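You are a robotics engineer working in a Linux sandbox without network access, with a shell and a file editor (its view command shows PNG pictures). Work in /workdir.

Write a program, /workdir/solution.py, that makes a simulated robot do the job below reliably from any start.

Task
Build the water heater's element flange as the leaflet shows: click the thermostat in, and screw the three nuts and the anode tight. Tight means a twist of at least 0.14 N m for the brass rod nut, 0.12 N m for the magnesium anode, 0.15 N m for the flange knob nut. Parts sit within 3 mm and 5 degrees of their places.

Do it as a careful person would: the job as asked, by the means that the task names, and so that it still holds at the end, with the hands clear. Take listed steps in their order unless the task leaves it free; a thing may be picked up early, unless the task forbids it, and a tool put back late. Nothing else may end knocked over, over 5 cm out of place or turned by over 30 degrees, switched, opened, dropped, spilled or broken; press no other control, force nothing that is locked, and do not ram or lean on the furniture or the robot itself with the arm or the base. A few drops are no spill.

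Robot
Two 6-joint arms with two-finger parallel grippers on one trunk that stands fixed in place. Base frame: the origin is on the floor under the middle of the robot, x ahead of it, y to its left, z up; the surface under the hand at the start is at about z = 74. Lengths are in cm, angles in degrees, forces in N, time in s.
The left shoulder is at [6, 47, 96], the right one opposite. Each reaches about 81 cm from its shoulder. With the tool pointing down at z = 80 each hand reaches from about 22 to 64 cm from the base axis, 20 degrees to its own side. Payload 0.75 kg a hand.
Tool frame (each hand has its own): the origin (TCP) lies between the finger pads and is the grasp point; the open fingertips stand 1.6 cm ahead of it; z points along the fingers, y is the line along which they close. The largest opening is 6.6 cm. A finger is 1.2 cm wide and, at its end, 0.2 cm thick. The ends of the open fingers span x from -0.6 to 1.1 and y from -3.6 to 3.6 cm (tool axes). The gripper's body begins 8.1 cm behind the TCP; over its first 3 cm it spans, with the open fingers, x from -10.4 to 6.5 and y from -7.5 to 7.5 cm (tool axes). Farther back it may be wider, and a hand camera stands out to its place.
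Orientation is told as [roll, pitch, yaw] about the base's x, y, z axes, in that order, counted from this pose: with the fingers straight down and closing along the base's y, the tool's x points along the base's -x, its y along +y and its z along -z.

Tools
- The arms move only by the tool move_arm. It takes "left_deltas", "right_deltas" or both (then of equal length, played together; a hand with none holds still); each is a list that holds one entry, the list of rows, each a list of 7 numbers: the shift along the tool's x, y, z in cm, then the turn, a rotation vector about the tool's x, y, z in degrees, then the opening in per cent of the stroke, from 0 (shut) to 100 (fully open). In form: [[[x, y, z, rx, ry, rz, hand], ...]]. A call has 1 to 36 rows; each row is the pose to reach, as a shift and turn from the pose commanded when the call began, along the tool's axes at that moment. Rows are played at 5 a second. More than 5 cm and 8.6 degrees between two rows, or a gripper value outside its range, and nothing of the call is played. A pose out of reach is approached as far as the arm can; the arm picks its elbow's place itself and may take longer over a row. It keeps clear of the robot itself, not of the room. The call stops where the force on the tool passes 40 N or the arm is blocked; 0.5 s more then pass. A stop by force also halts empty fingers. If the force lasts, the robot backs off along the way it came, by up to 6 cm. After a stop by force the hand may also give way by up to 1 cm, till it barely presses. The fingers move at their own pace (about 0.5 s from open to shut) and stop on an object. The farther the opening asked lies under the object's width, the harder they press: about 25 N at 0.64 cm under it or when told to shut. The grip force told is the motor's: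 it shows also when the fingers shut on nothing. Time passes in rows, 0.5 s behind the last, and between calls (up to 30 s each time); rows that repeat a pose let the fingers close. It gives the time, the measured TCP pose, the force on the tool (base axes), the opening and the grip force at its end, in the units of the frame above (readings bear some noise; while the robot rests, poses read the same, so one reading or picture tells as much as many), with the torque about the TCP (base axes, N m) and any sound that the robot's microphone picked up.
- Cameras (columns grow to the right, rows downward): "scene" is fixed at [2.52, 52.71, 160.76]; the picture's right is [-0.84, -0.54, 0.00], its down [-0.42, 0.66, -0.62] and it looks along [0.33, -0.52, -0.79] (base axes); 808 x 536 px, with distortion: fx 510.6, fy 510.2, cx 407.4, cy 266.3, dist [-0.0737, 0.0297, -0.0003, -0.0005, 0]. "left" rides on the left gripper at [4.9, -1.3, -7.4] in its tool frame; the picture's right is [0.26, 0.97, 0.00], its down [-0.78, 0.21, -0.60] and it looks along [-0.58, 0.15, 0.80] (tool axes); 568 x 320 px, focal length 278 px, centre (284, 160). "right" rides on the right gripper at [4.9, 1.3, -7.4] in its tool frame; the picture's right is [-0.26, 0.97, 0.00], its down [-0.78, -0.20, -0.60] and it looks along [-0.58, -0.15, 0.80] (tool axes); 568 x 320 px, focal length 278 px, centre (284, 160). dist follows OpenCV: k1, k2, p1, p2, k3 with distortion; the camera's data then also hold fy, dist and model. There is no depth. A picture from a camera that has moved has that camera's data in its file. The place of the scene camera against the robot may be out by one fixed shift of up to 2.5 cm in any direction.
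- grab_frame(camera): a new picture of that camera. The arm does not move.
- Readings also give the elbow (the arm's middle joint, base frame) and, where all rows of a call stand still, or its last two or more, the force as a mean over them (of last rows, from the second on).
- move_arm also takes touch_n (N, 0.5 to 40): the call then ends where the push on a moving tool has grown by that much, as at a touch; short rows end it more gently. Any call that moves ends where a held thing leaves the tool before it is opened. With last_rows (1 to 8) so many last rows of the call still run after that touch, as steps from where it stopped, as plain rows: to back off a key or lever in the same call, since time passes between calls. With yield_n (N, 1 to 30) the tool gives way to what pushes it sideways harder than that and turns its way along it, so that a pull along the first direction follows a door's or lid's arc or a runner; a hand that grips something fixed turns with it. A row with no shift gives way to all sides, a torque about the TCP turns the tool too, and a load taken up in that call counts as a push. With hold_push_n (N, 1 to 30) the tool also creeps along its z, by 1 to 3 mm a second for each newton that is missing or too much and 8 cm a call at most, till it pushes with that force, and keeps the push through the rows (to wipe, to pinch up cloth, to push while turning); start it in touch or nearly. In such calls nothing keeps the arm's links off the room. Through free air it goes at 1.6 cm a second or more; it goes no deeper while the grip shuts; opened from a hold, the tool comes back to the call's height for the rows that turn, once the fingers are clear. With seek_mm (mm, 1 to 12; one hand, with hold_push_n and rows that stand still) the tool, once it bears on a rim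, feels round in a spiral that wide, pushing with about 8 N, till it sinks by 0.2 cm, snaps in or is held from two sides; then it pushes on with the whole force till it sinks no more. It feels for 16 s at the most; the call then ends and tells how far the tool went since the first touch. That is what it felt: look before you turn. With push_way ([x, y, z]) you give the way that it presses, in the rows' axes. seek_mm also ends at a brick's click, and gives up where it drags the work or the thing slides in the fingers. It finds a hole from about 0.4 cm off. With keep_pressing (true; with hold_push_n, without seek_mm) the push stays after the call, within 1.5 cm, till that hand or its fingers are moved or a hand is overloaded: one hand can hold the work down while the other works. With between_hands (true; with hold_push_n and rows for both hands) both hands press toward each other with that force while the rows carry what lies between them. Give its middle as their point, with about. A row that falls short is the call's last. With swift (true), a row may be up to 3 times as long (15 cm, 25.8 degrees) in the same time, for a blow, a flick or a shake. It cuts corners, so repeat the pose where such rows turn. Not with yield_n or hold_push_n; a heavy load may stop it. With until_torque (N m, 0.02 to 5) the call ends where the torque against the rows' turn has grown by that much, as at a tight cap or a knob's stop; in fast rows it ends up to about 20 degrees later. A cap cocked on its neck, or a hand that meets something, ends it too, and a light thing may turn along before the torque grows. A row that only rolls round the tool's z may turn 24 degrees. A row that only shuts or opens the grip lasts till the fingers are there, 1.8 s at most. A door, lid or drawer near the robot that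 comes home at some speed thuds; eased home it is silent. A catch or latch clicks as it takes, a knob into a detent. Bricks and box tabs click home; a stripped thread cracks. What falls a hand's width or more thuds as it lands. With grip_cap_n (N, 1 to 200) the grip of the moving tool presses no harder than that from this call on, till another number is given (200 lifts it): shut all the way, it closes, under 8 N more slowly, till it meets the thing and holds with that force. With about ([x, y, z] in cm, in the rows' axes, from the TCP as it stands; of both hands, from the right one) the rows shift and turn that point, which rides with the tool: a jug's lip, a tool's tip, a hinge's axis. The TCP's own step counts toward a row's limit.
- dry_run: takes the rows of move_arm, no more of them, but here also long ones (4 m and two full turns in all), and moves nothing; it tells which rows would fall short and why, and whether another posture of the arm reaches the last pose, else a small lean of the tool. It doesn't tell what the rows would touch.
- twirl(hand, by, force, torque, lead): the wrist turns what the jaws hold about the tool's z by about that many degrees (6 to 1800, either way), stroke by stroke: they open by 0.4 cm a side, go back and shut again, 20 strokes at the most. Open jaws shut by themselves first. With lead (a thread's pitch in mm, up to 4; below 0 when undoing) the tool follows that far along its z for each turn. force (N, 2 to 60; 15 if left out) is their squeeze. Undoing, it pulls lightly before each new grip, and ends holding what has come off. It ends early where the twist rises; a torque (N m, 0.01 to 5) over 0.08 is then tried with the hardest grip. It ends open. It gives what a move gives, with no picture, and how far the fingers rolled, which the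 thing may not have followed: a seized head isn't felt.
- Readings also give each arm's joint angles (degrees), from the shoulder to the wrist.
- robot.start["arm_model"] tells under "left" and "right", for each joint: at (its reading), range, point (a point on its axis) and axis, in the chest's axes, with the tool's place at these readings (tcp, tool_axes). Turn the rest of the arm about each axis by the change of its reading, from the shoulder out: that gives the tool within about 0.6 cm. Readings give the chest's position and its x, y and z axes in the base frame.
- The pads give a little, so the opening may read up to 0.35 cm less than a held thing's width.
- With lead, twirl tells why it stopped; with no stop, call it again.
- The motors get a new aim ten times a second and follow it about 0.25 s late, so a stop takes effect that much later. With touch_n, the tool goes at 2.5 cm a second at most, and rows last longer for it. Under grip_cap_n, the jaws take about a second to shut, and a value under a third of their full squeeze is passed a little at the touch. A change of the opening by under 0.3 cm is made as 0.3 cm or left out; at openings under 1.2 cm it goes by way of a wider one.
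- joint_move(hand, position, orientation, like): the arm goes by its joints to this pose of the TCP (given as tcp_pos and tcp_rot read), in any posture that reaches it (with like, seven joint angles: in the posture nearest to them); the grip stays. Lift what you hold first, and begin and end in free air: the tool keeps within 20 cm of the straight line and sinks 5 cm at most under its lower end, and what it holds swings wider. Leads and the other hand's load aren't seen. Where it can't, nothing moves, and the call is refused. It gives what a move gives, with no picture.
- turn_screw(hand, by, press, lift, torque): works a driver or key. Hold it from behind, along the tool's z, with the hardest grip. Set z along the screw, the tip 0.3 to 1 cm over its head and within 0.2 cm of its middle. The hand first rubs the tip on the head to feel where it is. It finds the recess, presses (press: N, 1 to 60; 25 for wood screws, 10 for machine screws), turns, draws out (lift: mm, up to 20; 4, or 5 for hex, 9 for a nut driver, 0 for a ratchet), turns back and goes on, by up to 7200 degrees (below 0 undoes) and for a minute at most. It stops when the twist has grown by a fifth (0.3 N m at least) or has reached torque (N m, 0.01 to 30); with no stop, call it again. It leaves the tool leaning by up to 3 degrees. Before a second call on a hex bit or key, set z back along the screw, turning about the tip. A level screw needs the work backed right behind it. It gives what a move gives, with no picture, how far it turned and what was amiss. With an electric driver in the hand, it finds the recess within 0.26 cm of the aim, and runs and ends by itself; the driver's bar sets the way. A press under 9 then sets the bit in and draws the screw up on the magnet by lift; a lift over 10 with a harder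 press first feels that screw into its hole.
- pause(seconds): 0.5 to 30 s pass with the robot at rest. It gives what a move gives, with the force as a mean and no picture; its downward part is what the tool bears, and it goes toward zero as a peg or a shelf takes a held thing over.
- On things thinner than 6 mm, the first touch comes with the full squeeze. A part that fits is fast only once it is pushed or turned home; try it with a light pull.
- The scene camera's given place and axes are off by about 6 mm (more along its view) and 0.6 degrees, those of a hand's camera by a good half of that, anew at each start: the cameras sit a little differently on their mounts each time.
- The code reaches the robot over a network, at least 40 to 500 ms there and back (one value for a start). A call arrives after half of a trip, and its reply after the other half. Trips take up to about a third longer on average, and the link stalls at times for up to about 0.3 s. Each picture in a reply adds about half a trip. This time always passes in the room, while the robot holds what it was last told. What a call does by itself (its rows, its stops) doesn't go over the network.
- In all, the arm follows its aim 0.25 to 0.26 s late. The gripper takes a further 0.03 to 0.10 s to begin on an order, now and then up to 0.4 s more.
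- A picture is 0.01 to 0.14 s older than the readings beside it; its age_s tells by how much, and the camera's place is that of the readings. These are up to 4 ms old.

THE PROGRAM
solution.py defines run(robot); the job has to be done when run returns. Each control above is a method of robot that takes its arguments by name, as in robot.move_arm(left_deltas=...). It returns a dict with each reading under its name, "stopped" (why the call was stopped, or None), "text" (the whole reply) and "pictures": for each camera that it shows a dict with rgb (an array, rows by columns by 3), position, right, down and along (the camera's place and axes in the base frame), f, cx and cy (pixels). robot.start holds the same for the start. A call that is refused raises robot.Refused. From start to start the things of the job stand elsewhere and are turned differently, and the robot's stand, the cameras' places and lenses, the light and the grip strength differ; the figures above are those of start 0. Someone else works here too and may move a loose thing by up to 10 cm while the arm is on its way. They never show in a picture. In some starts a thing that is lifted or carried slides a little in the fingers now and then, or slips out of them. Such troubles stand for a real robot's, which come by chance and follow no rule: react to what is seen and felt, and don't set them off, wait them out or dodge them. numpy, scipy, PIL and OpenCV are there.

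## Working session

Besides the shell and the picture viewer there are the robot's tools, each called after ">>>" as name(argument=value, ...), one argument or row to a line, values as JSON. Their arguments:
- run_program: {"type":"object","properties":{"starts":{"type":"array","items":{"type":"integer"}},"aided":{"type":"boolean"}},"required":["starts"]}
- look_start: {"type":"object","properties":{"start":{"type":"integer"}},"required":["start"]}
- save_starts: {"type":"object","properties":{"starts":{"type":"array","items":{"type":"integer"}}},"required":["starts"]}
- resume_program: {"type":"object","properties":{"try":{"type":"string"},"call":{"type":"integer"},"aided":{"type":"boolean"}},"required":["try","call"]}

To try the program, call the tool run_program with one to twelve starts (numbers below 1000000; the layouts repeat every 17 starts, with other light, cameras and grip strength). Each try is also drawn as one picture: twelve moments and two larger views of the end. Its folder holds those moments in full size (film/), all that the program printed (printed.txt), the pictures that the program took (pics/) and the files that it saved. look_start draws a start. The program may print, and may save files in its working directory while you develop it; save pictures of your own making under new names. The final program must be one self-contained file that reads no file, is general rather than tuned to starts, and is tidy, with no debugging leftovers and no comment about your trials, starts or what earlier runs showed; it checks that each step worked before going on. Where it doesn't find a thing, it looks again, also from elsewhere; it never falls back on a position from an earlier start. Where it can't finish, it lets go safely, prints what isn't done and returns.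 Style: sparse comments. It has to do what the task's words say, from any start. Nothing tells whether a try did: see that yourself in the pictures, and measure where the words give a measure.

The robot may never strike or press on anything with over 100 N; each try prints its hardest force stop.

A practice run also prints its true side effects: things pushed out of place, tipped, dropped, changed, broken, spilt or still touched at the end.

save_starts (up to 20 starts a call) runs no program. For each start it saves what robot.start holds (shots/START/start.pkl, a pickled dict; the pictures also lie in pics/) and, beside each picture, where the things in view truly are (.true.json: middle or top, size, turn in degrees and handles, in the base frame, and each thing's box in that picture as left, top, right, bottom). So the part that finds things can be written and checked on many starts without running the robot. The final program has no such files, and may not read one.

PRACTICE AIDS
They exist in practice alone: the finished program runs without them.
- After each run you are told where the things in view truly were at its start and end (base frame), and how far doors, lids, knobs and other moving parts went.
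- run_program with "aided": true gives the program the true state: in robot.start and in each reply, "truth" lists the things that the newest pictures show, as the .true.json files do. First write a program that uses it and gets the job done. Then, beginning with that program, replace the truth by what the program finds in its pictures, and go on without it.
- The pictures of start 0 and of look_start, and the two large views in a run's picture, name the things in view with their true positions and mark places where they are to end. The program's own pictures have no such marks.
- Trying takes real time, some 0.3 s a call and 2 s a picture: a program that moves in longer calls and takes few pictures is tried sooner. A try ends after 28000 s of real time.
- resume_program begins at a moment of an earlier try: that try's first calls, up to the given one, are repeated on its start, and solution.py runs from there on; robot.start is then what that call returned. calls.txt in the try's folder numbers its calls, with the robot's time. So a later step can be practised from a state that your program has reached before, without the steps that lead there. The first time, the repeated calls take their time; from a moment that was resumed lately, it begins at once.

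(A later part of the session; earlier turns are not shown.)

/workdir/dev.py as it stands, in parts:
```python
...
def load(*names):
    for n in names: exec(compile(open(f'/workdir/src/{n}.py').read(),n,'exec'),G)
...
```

```bash
cd /workdir && cut -c1-175 runs/026_start5/printed.txt | head -40; echo; cut -c1-175 runs/026_start12/printed.txt | head -45
```

```text
layout 5 40.6
  40 plan thermostat 0.55 left 0 36 0.00
  46 pre (142.22 0.89) err [0.11 0.07 0.02] yaw -0.1/0.0 lean 0.1/0
  50 shut 2.50 [ 0.11 -0.04  0.05  0.04 -0.3   0.3 ]
  53 held (135.70 0.89) err [0.07 0.07 0.02] yaw -0.2/0.0 lean 0.3/0
  63 over (159.68 0.93) err [ 0.06 -0.   -0.04] yaw 0.8/0.0 lean 0.2/0 [-0.15  0.11  3.41  0.09  0.14  0.82]
  71 align (176.58 0.93) err [ 0.06  0.03 -0.04] yaw 0.5/0.0 lean 0.1/0 [-0.05  0.02  1.21 -0.07  0.04  0.54]
  73 plain [ 0.05  0.   -0.01 -0.17 -0.2   0.6 ] 2.5 F[-0.4, 3.1, 6.0] M[0.02, 0.05, 0.1] []
  74 check (145.94 0.91) err [-0.05  0.06 -0.11] yaw 1.7/0.0 lean 0.4/0 [-0.07  0.03  0.04 -0.3   0.19  1.68]
  76 click 10 [-0.04  0.01 -0.01 -0.3  -0.03  1.73]  2.5 F[2.9, -2.7, 14.8] M[-0.16, -0.18, -0.14] []
  77 click 15 [-0.04  0.02 -0.01 -0.3  -0.03  1.83]  2.5 F[3.8, -4.7, 19.4] M[0.0, -0.14, -0.02] []
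  78 click 20 [ 0.01 -0.01 -0.09 -0.46 -0.02  1.71] snap 2.5 F[6.7, -6.5, 25.3] M[0.08, 0.01, 0.06] ['heard: snap']
  83 plan flange 0.77 right 10 68 10.00
  89 pre (83.05 0.98) err [-0.22 -0.11 -0.09] yaw 0.0/0.0 lean 0.3/0
  94 shut 5.23 [ 0.04  0.01 -0.07 -0.06 -0.21  0.12]
  95 held (120.98 0.90) err [-0.31 -0.13 -0.05] yaw -1.1/-1.0 lean 0.4/1
 111 over (250.53 0.77) err [-0.08 -0.03 -0.07] yaw -3.5/-4.0 lean 1.6/2 [ 0.11  0.29 18.73  1.58  0.07 -3.47]
 118 align (291.36 0.79) err [-0.04 -0.08  0.03] yaw -0.8/-1.0 lean 1.7/2 [ 0.08  0.   15.63 -1.6   0.58 -0.78]
 127 align (289.63 0.78) err [ 0.03 -0.09  0.  ] yaw -0.1/0.0 lean 2.2/3 [ 0.08 -0.07 15.01 -1.33  1.8  -0.07]
 131 check (324.78 0.81) err [-0.02 -0.08 -0.  ] yaw 0.2/0.0 lean 2.5/3 [-0.33 -0.55 10.11 -1.97  1.51  0.15]
 131 stage (326.43 0.82) err [-0.03 -0.08  0.01] yaw 0.1/0.0 lean 2.4/3 [-0.33 -0.54 10.11 -1.92  1.51  0.14]
 134 lower [ 0.74 -0.21  9.66 -0.37 -1.52  0.15] 5.14 F[1.7, 2.7, 3.4] M[-0.18, 0.15, -0.11] []
 135 lower [ 0.84  0.    9.58  0.15 -1.59  2.8 ] 5.14 F[3.0, 4.5, 3.8] M[-0.1, 0.18, -0.12] []
 137 lower [ 0.71 -0.24  9.54 -0.26 -1.38 -2.4 ] 5.14 F[0.6, 0.5, 1.4] M[-0.17, 0.19, -0.04] []
 138 lower [ 0.63  0.21  9.44  0.16 -1.62  5.44] 5.14 F[2.2, 5.2, 4.2] M[-0.12, 0.2, -0.1] []
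 140 lower [ 0.32 -0.06  9.46 -0.41 -1.26 -4.52] 5.14 F[1.1, 0.7, 1.6] M[-0.1, 0.23, 0.05] []
 142 lower [ 0.44  0.23  9.36  0.09 -1.6   0.49] 5.14 F[1.8, 3.3, 3.5] M[-0.13, 0.13, -0.12] []
 142 stage (117.81 0.28) err [ 0.7   0.21 -0.06] yaw 4.0/-1.0 lean 2.0/8 [ 0.16  0.53  9.55  1.55 -1.21  4.02]
 145 lower [ 2.81  0.7   8.76  3.47 -5.39  0.12] 5.14 F[8.8, 4.9, 20.6] M[0.1, -0.14, -0.01] []
 149 lower [ 2.71  0.91  8.6   3.58 -5.26  2.66] 5.14 F[8.8, 7.1, 20.0] M[0.15, -0.09, -0.15] []
 153 lower [ 2.65  0.66  8.43  3.12 -5.4  -2.15] 5.14 F[8.5, 6.8, 20.2] M[-0.04, -0.09, -0.19] []
 156 lower [ 2.37  1.07  8.31  3.56 -4.94  5.32] 5.14 F[8.0, 7.8, 20.1] M[0.11, -0.06, -0.24] []
 159 lower [ 3.13 -0.16  7.92  2.5  -5.12 -5.51] 5.14 F[7.0, 2.3, 18.1] M[0.0, -0.21, -0.06] []
 163 lower [ 2.9   0.31  7.78  2.82 -4.7  -0.47] 5.14 F[8.5, 7.9, 17.9] M[0.04, -0.04, -0.16] []
 163 stage (96.56 0.24) err [ 1.4   0.56 -1.01] yaw -0.9/-5.0 lean 6.1/20 [ 2.55  0.76  7.93  5.12 -3.27 -0.87]
 167 lower [ 3.38  0.8   7.44  4.37 -5.98 -0.34] 5.14 F[10.9, 7.6, 22.7] M[0.13, -0.08, -0.12] []
 171 lower [ 1.09 -0.13  2.77  0.33 -2.08  2.4 ] 5.14 F[-1.8, -4.6, 7.7] M[-0.02, 0.19, 0.13] []
 173 lower [ 1.28 -0.56  2.6   0.48 -1.65 -3.37] 5.14 F[-4.5, -6.3, 6.4] M[0.0, 0.24, 0.21] []
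 175 lower [ 1.01  0.12  2.54  1.05 -1.53  4.68] 5.14 F[-3.3, -3.4, 6.6] M[0.03, 0.2, -0.07] []
 177 lower [ 1.14 -0.59  2.45  0.58 -1.4  -6.26] 5.14 F[-5.0, -8.3, 6.7] M[0.1, 0.16, 0.16] []

layout 12 47.0
  47 plan flange 0.74 right 10 68 10.00
  53 pre (79.34 0.93) err [-0.    0.02 -0.05] yaw -0.0/0.0 lean 0.2/0
  57 shut 5.20 [ 0.06 -0.05 -0.05 -0.01  0.06  0.04]
  59 held (115.82 0.87) err [-0.   -0.    0.01] yaw -0.4/-1.0 lean 0.7/1
  67 over (195.43 0.59) err [-0.03  0.11 -0.16] yaw -1.9/-2.0 lean 2.3/3 [-0.51  0.13 18.84  0.83  2.09 -1.89]
  76 align (253.83 0.67) err [-0.01  0.03 -0.06] yaw -0.2/0.0 lean 2.2/2 [ 0.13 -0.22 15.05 -1.05  1.89 -0.19]
  85 align (248.65 0.65) err [-0.05  0.08 -0.08] yaw -0.5/0.0 lean 2.0/2 [ 0.08 -0.08 14.92 -0.46  1.99 -0.45]
  90 check (295.94 0.74) err [-0.04 -0.01 -0.07] yaw -0.8/-1.0 lean 1.3/2 [-0.31 -0.21 10.93 -0.04  1.29 -0.81]
  90 stage (290.52 0.73) err [-0.04 -0.   -0.1 ] yaw -0.8/-1.0 lean 1.3/2 [-0.32 -0.2  10.9   0.01  1.3  -0.78]
  92 lower [ 0.03 -0.01  8.64  0.32 -0.11 -0.05] 5.17 F[0.6, 0.6, -4.1] M[0.07, 0.13, -0.16] []
  92 stage (300.44 0.71) err [-0.03  0.05 -0.08] yaw -0.0/0.0 lean 0.4/1 [ 0.1   0.    8.62  0.37 -0.2  -0.  ]
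  96 lower [ 0.09  0.02  2.94  0.33 -0.16 -0.1 ] 5.17 F[-0.7, -1.1, -4.9] M[0.09, 0.09, -0.21] []
  96 stage (312.34 0.78) err [-0.04 -0.03 -0.09] yaw 0.1/0.0 lean 0.4/1 [ 0.07  0.03  2.91  0.42 -0.1   0.08]
  98 lower [ 0.11  0.04  1.06  0.23 -0.25 -0.25] 5.17 F[0.0, 1.7, -4.4] M[0.02, 0.09, -0.16] []
  98 stage (320.05 0.81) err [ 0.    0.02 -0.13] yaw -0.3/0.0 lean 0.1/1 [ 0.1   0.03  1.07  0.09 -0.02 -0.32]
 100 lower [ 0.15  0.05 -0.06 -0.29 -0.6   0.37] 5.17 F[-0.3, 0.1, -1.3] M[-0.17, 0.09, -0.23] []
 100 check (313.30 0.81) err [-0.04 -0.03 -0.13] yaw 0.1/0.0 lean 0.2/0 [ 0.07  0.04 -0.03 -0.22 -0.06  0.15]
 105 flange (305.16 0.85) err [ 0.01 -0.   -0.13] yaw 0.5/0.0 lean 0.4/0 [0.03 0.04 3.47]
 105 plan anode 0.94 right 40 40 50.00
 112 pre (59.32 0.78) err [0.06 0.1  0.03] yaw -0.0/0.0 lean 0.1/0
 116 shut 2.00 [ 0.13  0.03 -0.04 -0.02  0.09  0.02]
 120 held (69.94 0.73) err [-0.05  0.08  0.21] yaw 0.3/0.0 lean 0.7/0
 127 over (89.45 0.73) err [-0.02  0.01 -0.  ] yaw 10.1/10.0 lean 0.8/0 [-0.27 -0.23  3.85 -0.54  0.63  0.13]
 135 align (110.39 0.79) err [-0.02 -0.03  0.  ] yaw 10.0/10.0 lean 0.5/1 [ 0.16  0.09  1.45  0.45 -0.22 -0.04]
 139 align (110.58 0.78) err [0.05 0.06 0.05] yaw 10.0/10.0 lean 0.2/0 [-0.01 -0.06  1.1   0.17  0.01 -0.  ]
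 141 plain [-0.02  0.25  0.35  0.49 -0.51  0.39] 2.0 F[2.6, 3.2, 4.4] M[-0.21, 0.18, 0.03] []
 143 check (108.13 0.77) err [0.01 0.03 0.02] yaw 10.6/10.0 lean 0.6/1 [-0.03  0.06  0.37 -0.1  -0.64  0.6 ]
 145 over (70.21 0.65) err [-0.3  -0.2   0.12] yaw 10.0/9.0 lean 2.5/2 [-0.55 -0.42  2.08 -1.65  1.87 -0.04]
 153 align (70.33 0.54) err [-0.1  -0.05  0.06] yaw 10.3/9.0 lean 0.6/4 [ 0.4   0.27  1.41  0.47 -0.33  0.29]
 160 align (70.47 0.64) err [-0.27 -0.24  0.04] yaw 10.2/9.0 lean 1.6/4 [-0.4  -0.38  1.5  -1.14  1.15  0.19]
 168 align (57.14 0.53) err [-0.56 -0.65  0.16] yaw 10.3/9.0 lean 4.1/5 [-0.62 -0.62  1.63 -3.22  2.59  0.34]
 176 align (53.14 0.53) err [-0.77 -0.85  0.12] yaw 9.8/9.0 lean 2.3/9 [-0.52 -0.42  1.38 -1.38  1.85 -0.18]
 178 plain [-0.54 -0.43 -0.13 -1.34  1.8  -0.26] 2.0 F[1.5, 1.9, 1.1] M[-0.17, 0.09, 0.04] []
 180 check (68.60 0.61) err [-0.98 -0.76  0.14] yaw 9.8/9.0 lean 3.9/9 [-1.15 -0.29 -0.39 -0.48  3.83 -0.18]
 184 strokes left -10 70 40
 196 turns (16.78 0.16) err [ 7.27  5.59 10.12] yaw -0.0/268.0 lean 0.1/108 [ 1.26 -3.03  4.67] (7.90 0.15) [0.13 0.2  0.1 ] [-0.27 -0.21 -0.21]
 218 turns (22.26 0.20) err [ 7.24  5.54 10.14] yaw 0.0/268.0 lean 0.1/108 [ 1.25 -3.05  4.69] (11.23 0.19) [-0.14 -0.15 -0.25] [-0.27 -0.21 -0.21]
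 227 twist 69.77 [-0.01 -0.   -0.04] 0.0 F[-6.6, 5.5, -1.0] M[-0.06, -0.19, 0.05] [] None 
 232 turns (19.36 0.18) err [ 7.28  5.6  10.02] yaw 0.0/268.0 lean 0.2/108 [ 1.26 -3.03  4.57] (8.96 0.17) [ 0.01 -0.06  0.06] [-0.27 -0.21 -0.21]
 247 turns (18.26 0.19) err [7.23 5.52 9.89] yaw -0.0/268.0 lean 0.1/108 [ 1.24 -3.06  4.44] (6.14 0.11) [0.05 0.17 0.1 ] [-0.27 -0.21 -0.21]
 256 twist 69.79 [-0.03 -0.11 -0.02] 0.0 F[-6.2, 4.8, -1.6] M[-0.04, -0.15, 0.1] [] None 
 261 turns (19.52 0.18) err [7.28 5.61 9.87] yaw -0.0/268.0 lean 0.2/108 [ 1.26 -3.03  4.42] (10.07 0.18) [ 0.03 -0.14  0.05] [-0.27 -0.21 -0.21]
 270 turns (23.34 0.22) err [7.27 5.59 9.81] yaw 0.0/268.0 lean 0.1/108 [ 1.26 -3.03  4.36] (9.83 0.16) [-0.16  0.05  0.13] [-0.27 -0.21 -0.21]
 280 twist 70.23 [ 0.01 -0.04 -0.01] 0.0 F[-6.6, 4.5, -1.3] M[0.05, -0.11, 0.0] [] None 
```

```bash
cd /workdir && ls runs/026_start12/ | tr '\n' ' '; cat mont.py; cd runs/026_start12; python ../../mont.py ../../tmp/a.png 2 0.75 0 $(ls o0*.jpg | sed -n '23,34p' | tail -8)
```

```text
calls.txt film film.png log.pkl o000_pre.jpg o001_held.jpg o002_over.jpg o003_over.jpg o004_align.jpg o005_align.jpg o006_align.jpg o007_align.jpg o008_check.jpg o009_check.jpg o010_stage.jpg o011_stage.jpg o012_stage.jpg o013_stage.jpg o014_stage.jpg o015_stage.jpg o016_stage.jpg o017_stage.jpg o018_check.jpg o019_check.jpg o020_flange.jpg o021_flange.jpg o022_pre.jpg o023_held.jpg o024_over.jpg o025_over.jpg o026_align.jpg o027_align.jpg o028_align.jpg o029_align.jpg o030_check.jpg o031_check.jpg o032_over.jpg o033_over.jpg o034_align.jpg o035_align.jpg o036_align.jpg o037_align.jpg o038_align.jpg o039_align.jpg o040_align.jpg o041_align.jpg o042_check.jpg o043_check.jpg o044_turns.jpg o045_turns.jpg o046_turns.jpg o047_turns.jpg o048_turns.jpg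 o049_turns.jpg o050_turns.jpg o051_turns.jpg o052_turns.jpg o053_turns.jpg o054_turns.jpg o055_turns.jpg o056_turns.jpg o057_turns.jpg o058_turns.jpg o059_turns.jpg o060_turns.jpg o061_turns.jpg o062_turns.jpg pics printed.txt solution.py import sys,cv2,numpy as np
# mont.py out cols scale flip files...
out,cols,sc,flip=sys.argv[1],int(sys.argv[2]),float(sys.argv[3]),int(sys.argv[4])
ims=[]
for f in sys.argv[5:]:
    im=cv2.imread(f)
    if flip: im=im[::-1,::-1]
    im=cv2.resize(im,None,fx=sc,fy=sc,interpolation=cv2.INTER_CUBIC if sc>1 else cv2.INTER_AREA)
    cv2.putText(im,f.split('/')[-1][:-4],(4,14),0,0.5,(0,255,0),1); ims.append(im)
h=max(i.shape[0] for i in ims); w=max(i.shape[1] for i in ims)
ims=[cv2.copyMakeBorder(i,0,h-i.shape[0],0,w-i.shape[1],0) for i in ims]
while len(ims)%cols: ims.append(ims[0]*0)
cv2.imwrite(out,np.vstack([np.hstack(ims[i:i+cols]) for i in range(0,len(ims),cols)]))
```

View /workdir/tmp/a.png

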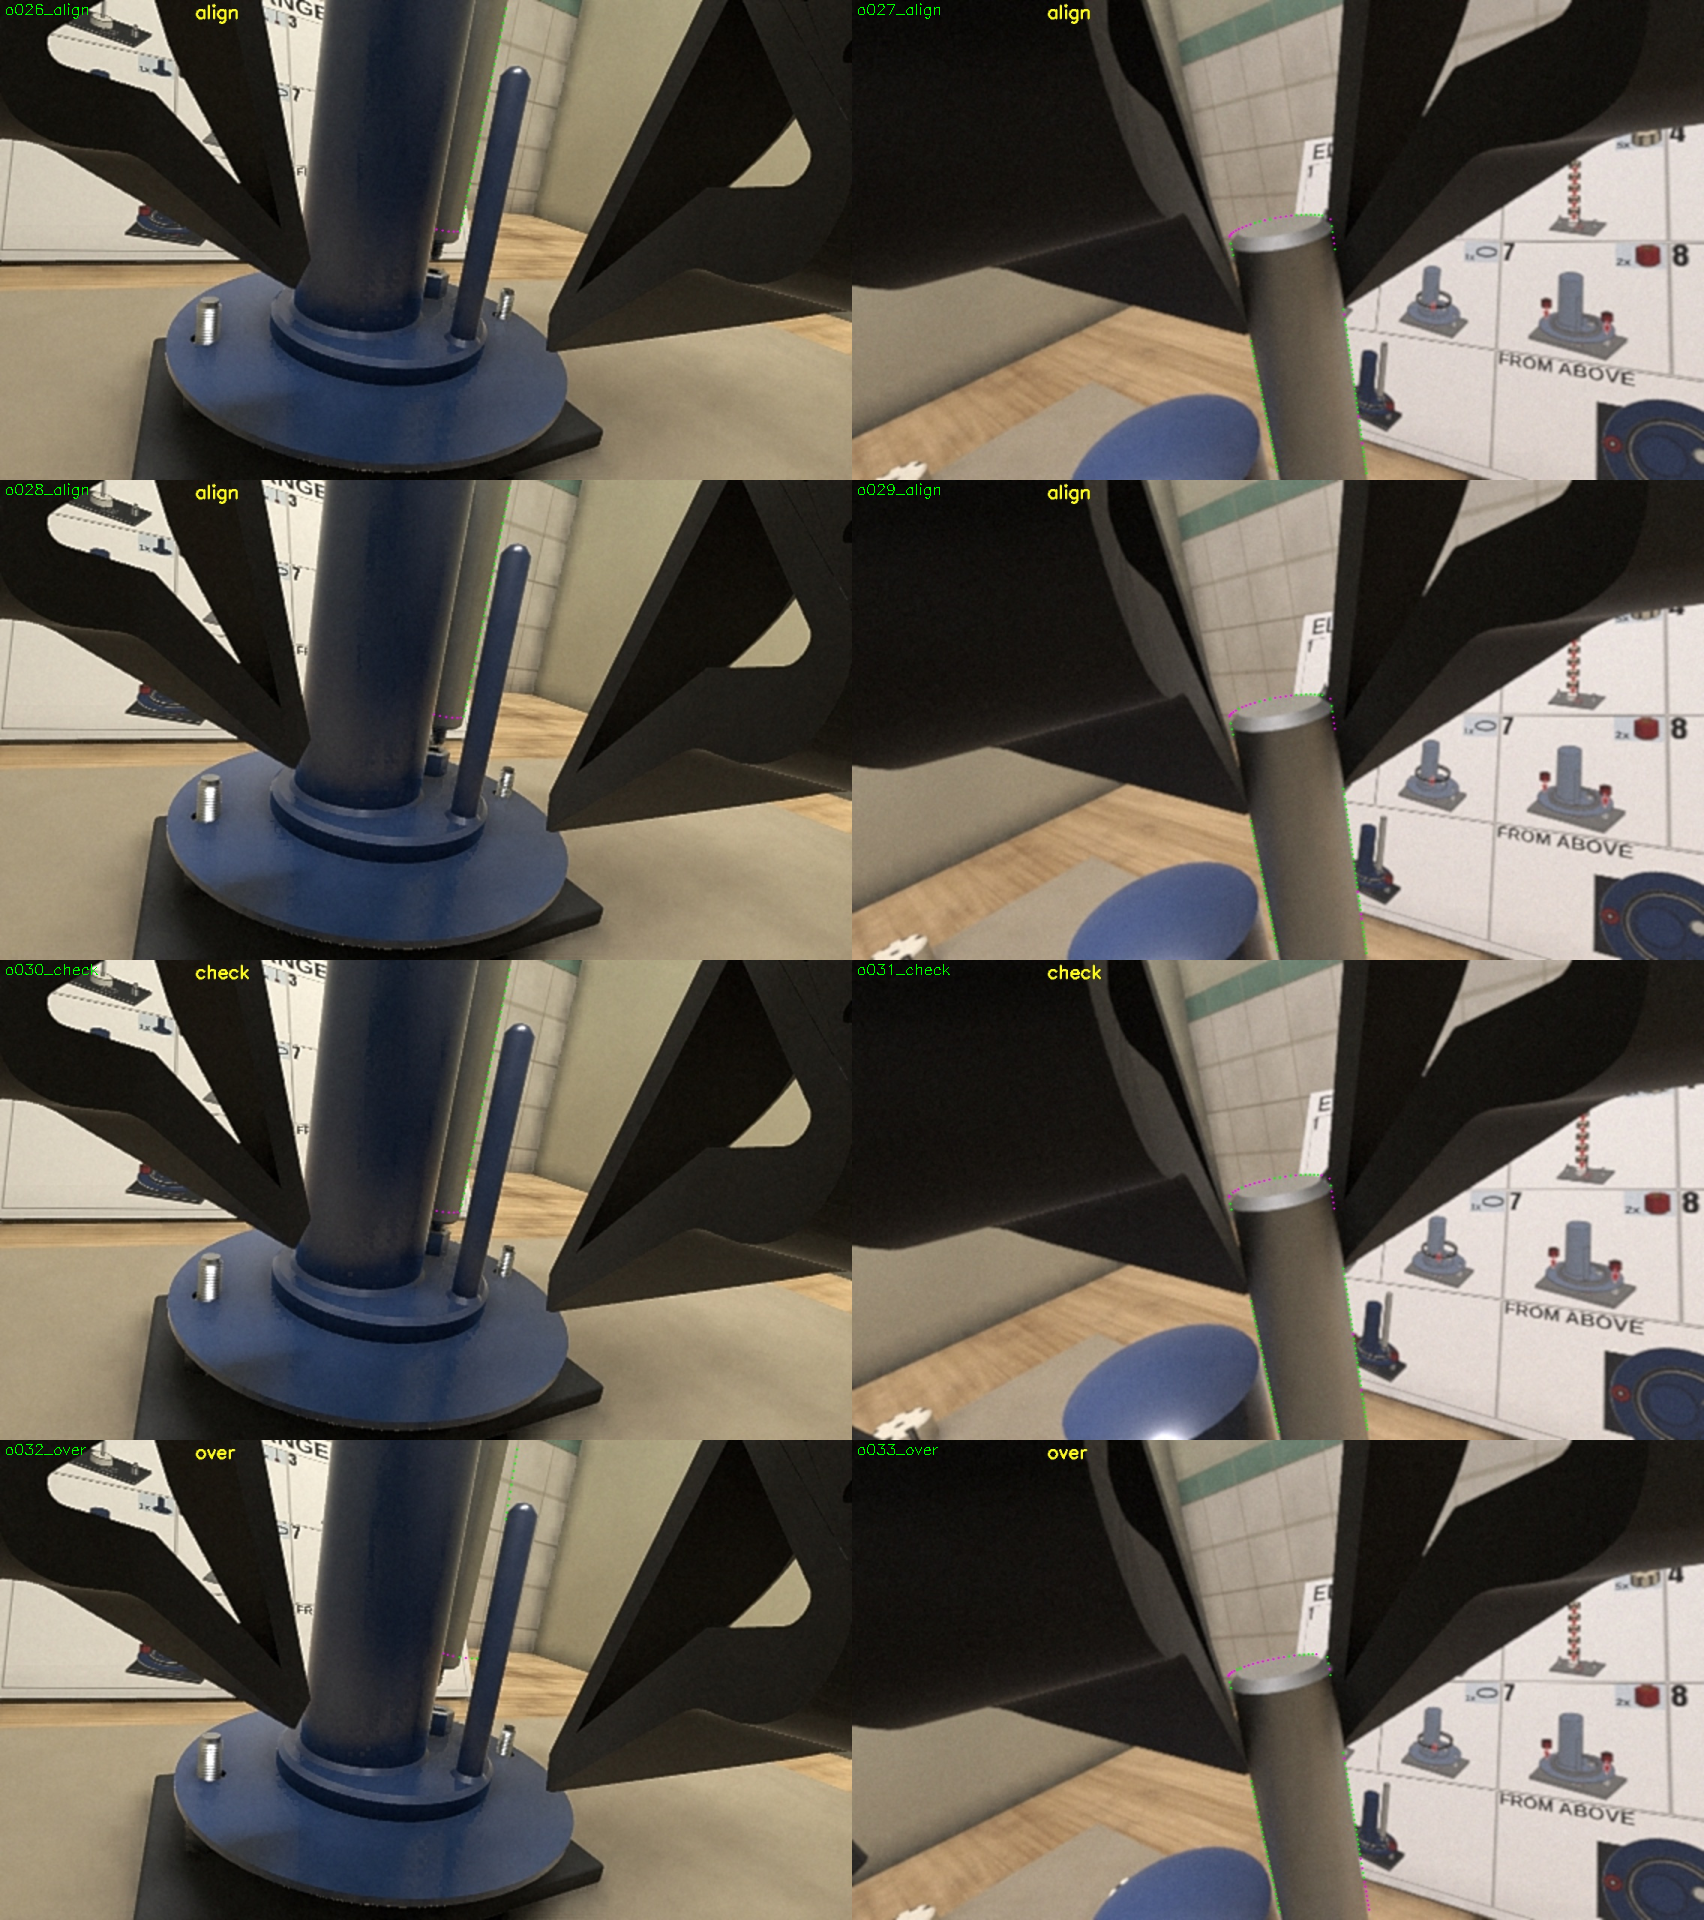

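```bash
cd /workdir && python - <<'E'
import cv2,numpy as np
a=[cv2.imread('runs/026_start12/o%03d_%s.jpg'%(n,t))[230:430,500:700] for n,t in ((24,'over'),(26,'align'),(28,'align'),(30,'check'))]
b=np.hstack([cv2.resize(x,None,fx=2.2,fy=2.2,interpolation=cv2.INTER_CUBIC) for x in a]); b=np.clip(b*1.5,0,255).astype('uint8')
c=np.hstack([cv2.resize(cv2.imread('runs/026_start13/'+f),None,fx=.775,fy=.775) for f in sorted(__import__('glob').glob1('runs/026_start13','*turns.jpg'))[:2]])
cv2.imwrite('tmp/a.png',np.vstack([b,c[:,:b.shape[1]]]))
E
```

```text
<stdin>:4: DeprecationWarning: glob.glob1 is deprecated and will be removed in Python 3.15. Use glob.glob and pass a directory to its root_dir argument instead.
```

View /workdir/tmp/a.png

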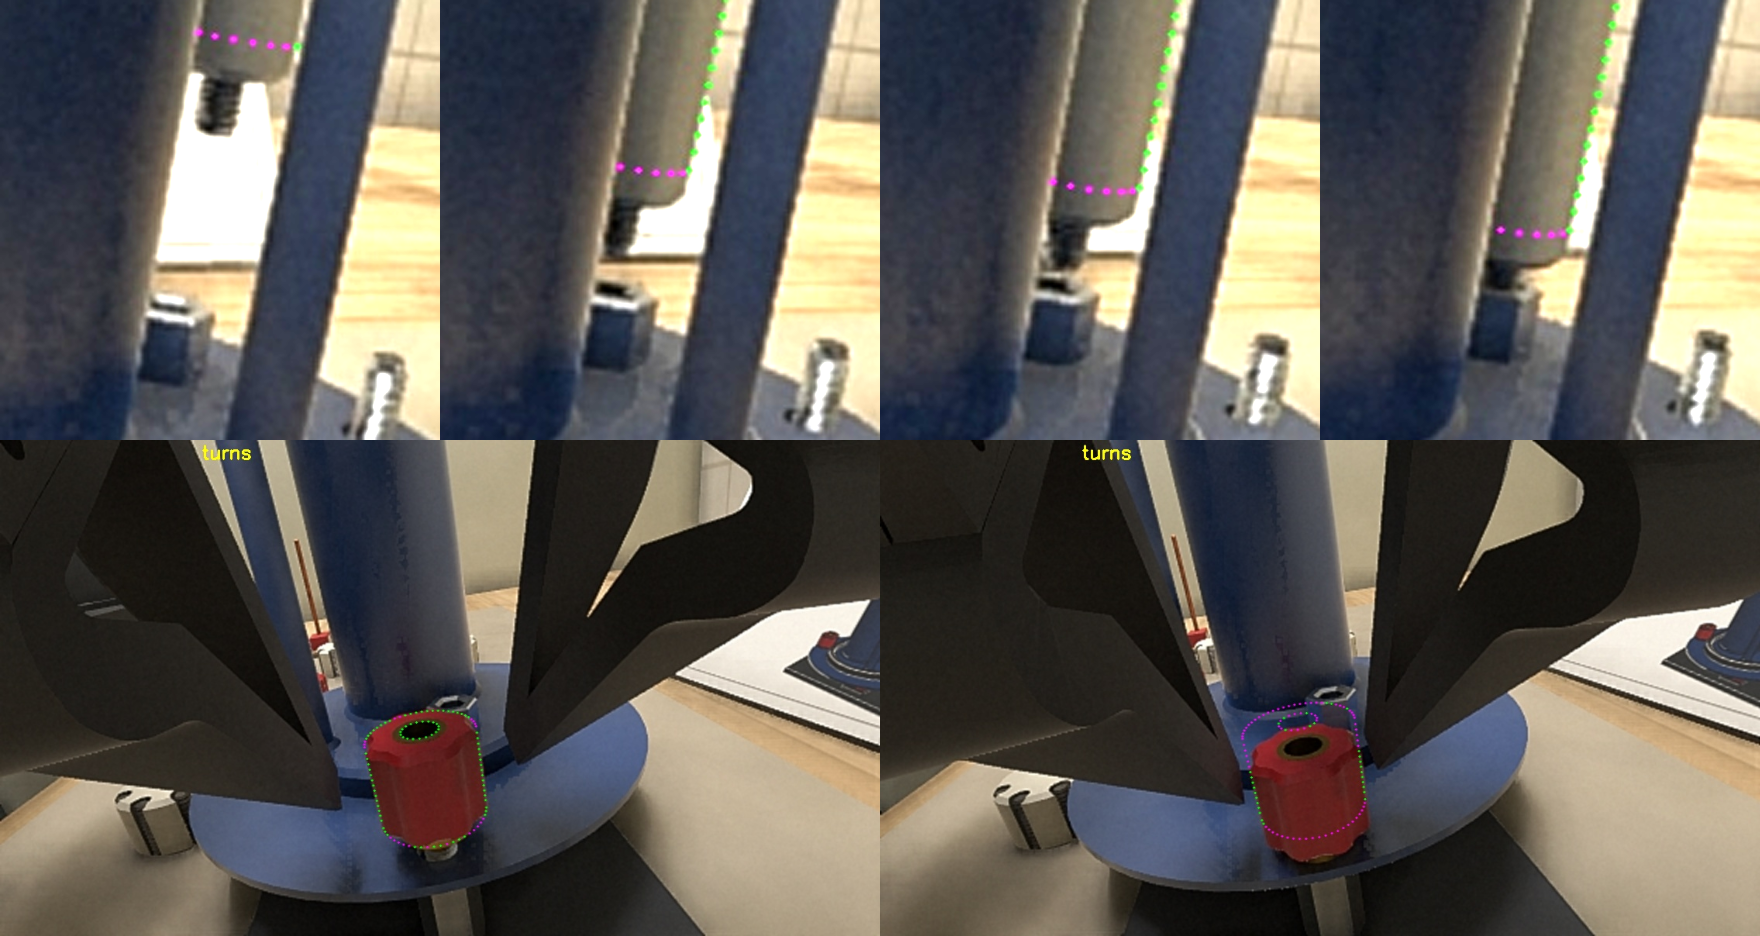

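```bash
cd /workdir
cat x_survey.py dev.py; python - <<'E'
import pickle,cv2,numpy as np
d=pickle.load(open('runs/024_start23/survey.pkl','rb'))
print(len(d['views']),[ (v['side'],v['ok']) for v in d['views']],len(d['scenes']))
ims=[cv2.imdecode(v['pic']['rgb'],1)[::-1,::-1,::-1] for v in d['views']]
ims=[cv2.putText(np.ascontiguousarray(i),str(k),(270,20),0,0.7,(0,255,0),2) for k,i in enumerate(ims)]
while len(ims)%4: ims.append(ims[0]*0)
cv2.imwrite('tmp/a.png',cv2.resize(np.vstack([np.hstack(ims[i:i+4]) for i in range(0,len(ims),4)]),None,fx=.85,fy=.85,interpolation=cv2.INTER_AREA))
E
```

```text
def main(robot):
    t0=time.time(); cell=Cell(robot); G.update(robot=robot,cell=cell); T=all_truth(robot); truth_parts(cell,T); log=[]; scenes=[]
    def scene():
        r=robot.grab_frame(camera='scene'); pic=dict(r['pictures']['scene']); pic['rgb']=cv2.imencode('.png',pic['rgb'])[1]
        scenes.append(dict(pic=pic,q=[a.q for a in cell.arms],truth=r['truth']))
    for arm in cell.arms: arm.glide(arm.tool.shifted(UP*max(0.1,30-arm.tool.p[2])))
    for arm in cell.arms: cell.travel(arm,REST)
    scene(); T=T+[t for t in robot.truth if not any(t['name']==u['name'] and np.linalg.norm(np.array(t['centre'])-u['centre'])<1 for u in T)]
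    cell.parts=cell.parts[:1]; truth_parts(cell,T)
    for arm in cell.arms:
        s=arm.sign
        for pt,h,tl,d in [(vec(0,0,3),45,5,36),(vec(0,0,5),5,20,30),(vec(0,0,8),45,45,22),(vec(0,0,6),90,15,30),(vec(-8,0,0),135,-5,34),(vec(-15,-22*s,0),100,-15,40),(vec(0,-26*s,0),20,-12,40)]:
            q=arm.solve(cell.view_pose(arm,pt,s*h,tl,d))
            if arm.slack(q)<0 or cell.gaps(arm,[q]).min()<2: print('skip',arm.side,pt,q); continue
            cell.travel(arm,q); v=cell.snap(arm); ok=cell.learn_from(v,40 if arm.doubt[6,6]>0.5 else 10); log.append(pack(v,robot,ok=ok)); print(int(ok),end='')
        cell.travel(arm,REST)
    pickle.dump(dict(views=log,scenes=scenes,C=cell.C,T=T,errors=[a.errors for a in cell.arms],mount=[(a.mount.p,a.mount.R) for a in cell.arms]),open('survey.pkl','wb'))
    print(' sim',robot.t,'real',t0%10000,time.time()%10000)
import pickle,glob,time,sys,json
def load(*names):
    for n in names: exec(compile(open(f'/workdir/src/{n}.py').read(),n,'exec'),G)
def overlay(edges,scale=2,flip=True,crop=None,label=''):
    import cv2,numpy as np
    v=edges.view; im=cv2.resize(v.rgb[:,:,::-1],None,fx=scale,fy=scale,interpolation=cv2.INTER_CUBIC)
    for i,u in enumerate(edges.pixels):
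        ok=hasattr(edges,'offset') and abs(edges.offset[i])<1.1 and edges.strength[i]>0.3
        q=(u+0.5)*scale-0.5
        cv2.circle(im,(int(q[0]*16),int(q[1]*16)),int(0.9*16),(0,255,0) if ok else (255,0,255),-1,cv2.LINE_AA,4)
    if crop is not None: im=im[crop[1]*scale:crop[3]*scale,crop[0]*scale:crop[2]*scale]
    if flip: im=im[::-1,::-1]
    im=np.ascontiguousarray(im); cv2.putText(im,label,(4,16),0,0.55,(0,255,255),1)
    return im
def sheet(ims,cols,name='/workdir/tmp/a.png'):
    import cv2,numpy as np
    h=max(i.shape[0] for i in ims); w=max(i.shape[1] for i in ims)
    ims=[cv2.copyMakeBorder(i,0,h-i.shape[0],0,w-i.shape[1],0) for i in ims]
    while len(ims)%cols: ims.append(ims[0]*0)
    cv2.imwrite(name,np.vstack([np.hstack(ims[i:i+cols]) for i in range(0,len(ims),cols)]))
12 [('left', np.True_), ('left', np.True_), ('left', np.True_), ('left', np.True_), ('left', np.True_), ('left', np.True_), ('left', np.False_), ('right', np.True_), ('right', np.True_), ('right', np.True_), ('right', np.True_), ('right', np.False_)] 1
```

View /workdir/tmp/a.png

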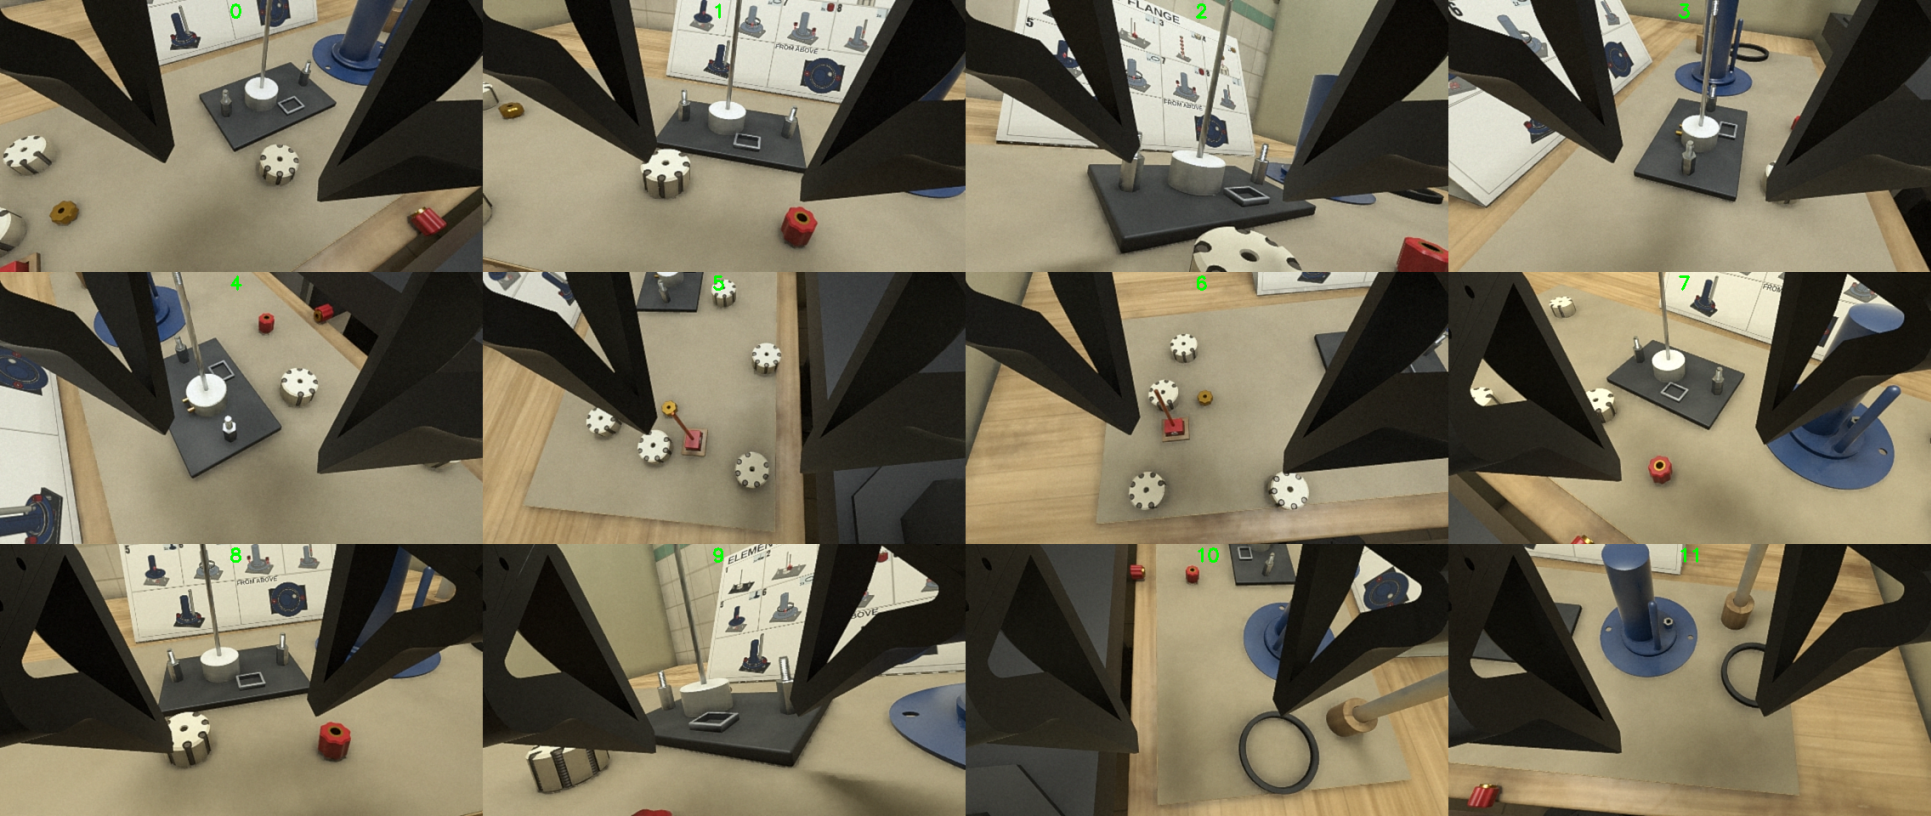

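```bash
cd /workdir && python - <<'E'
import pickle,cv2,numpy as np
ims=[]
for st in (18,19,20,23,25,26,28,31,33):
    d=pickle.load(open(f'runs/024_start{st}/survey.pkl','rb'))
    ims.append(cv2.imdecode(d['scenes'][0]['pic']['rgb'],1)[60:,100:700,::-1])
cv2.imwrite('tmp/a.png',np.vstack([np.hstack(ims[i:i+3]) for i in range(0,len(ims),3)]))
E
```

```text
(no output)
```

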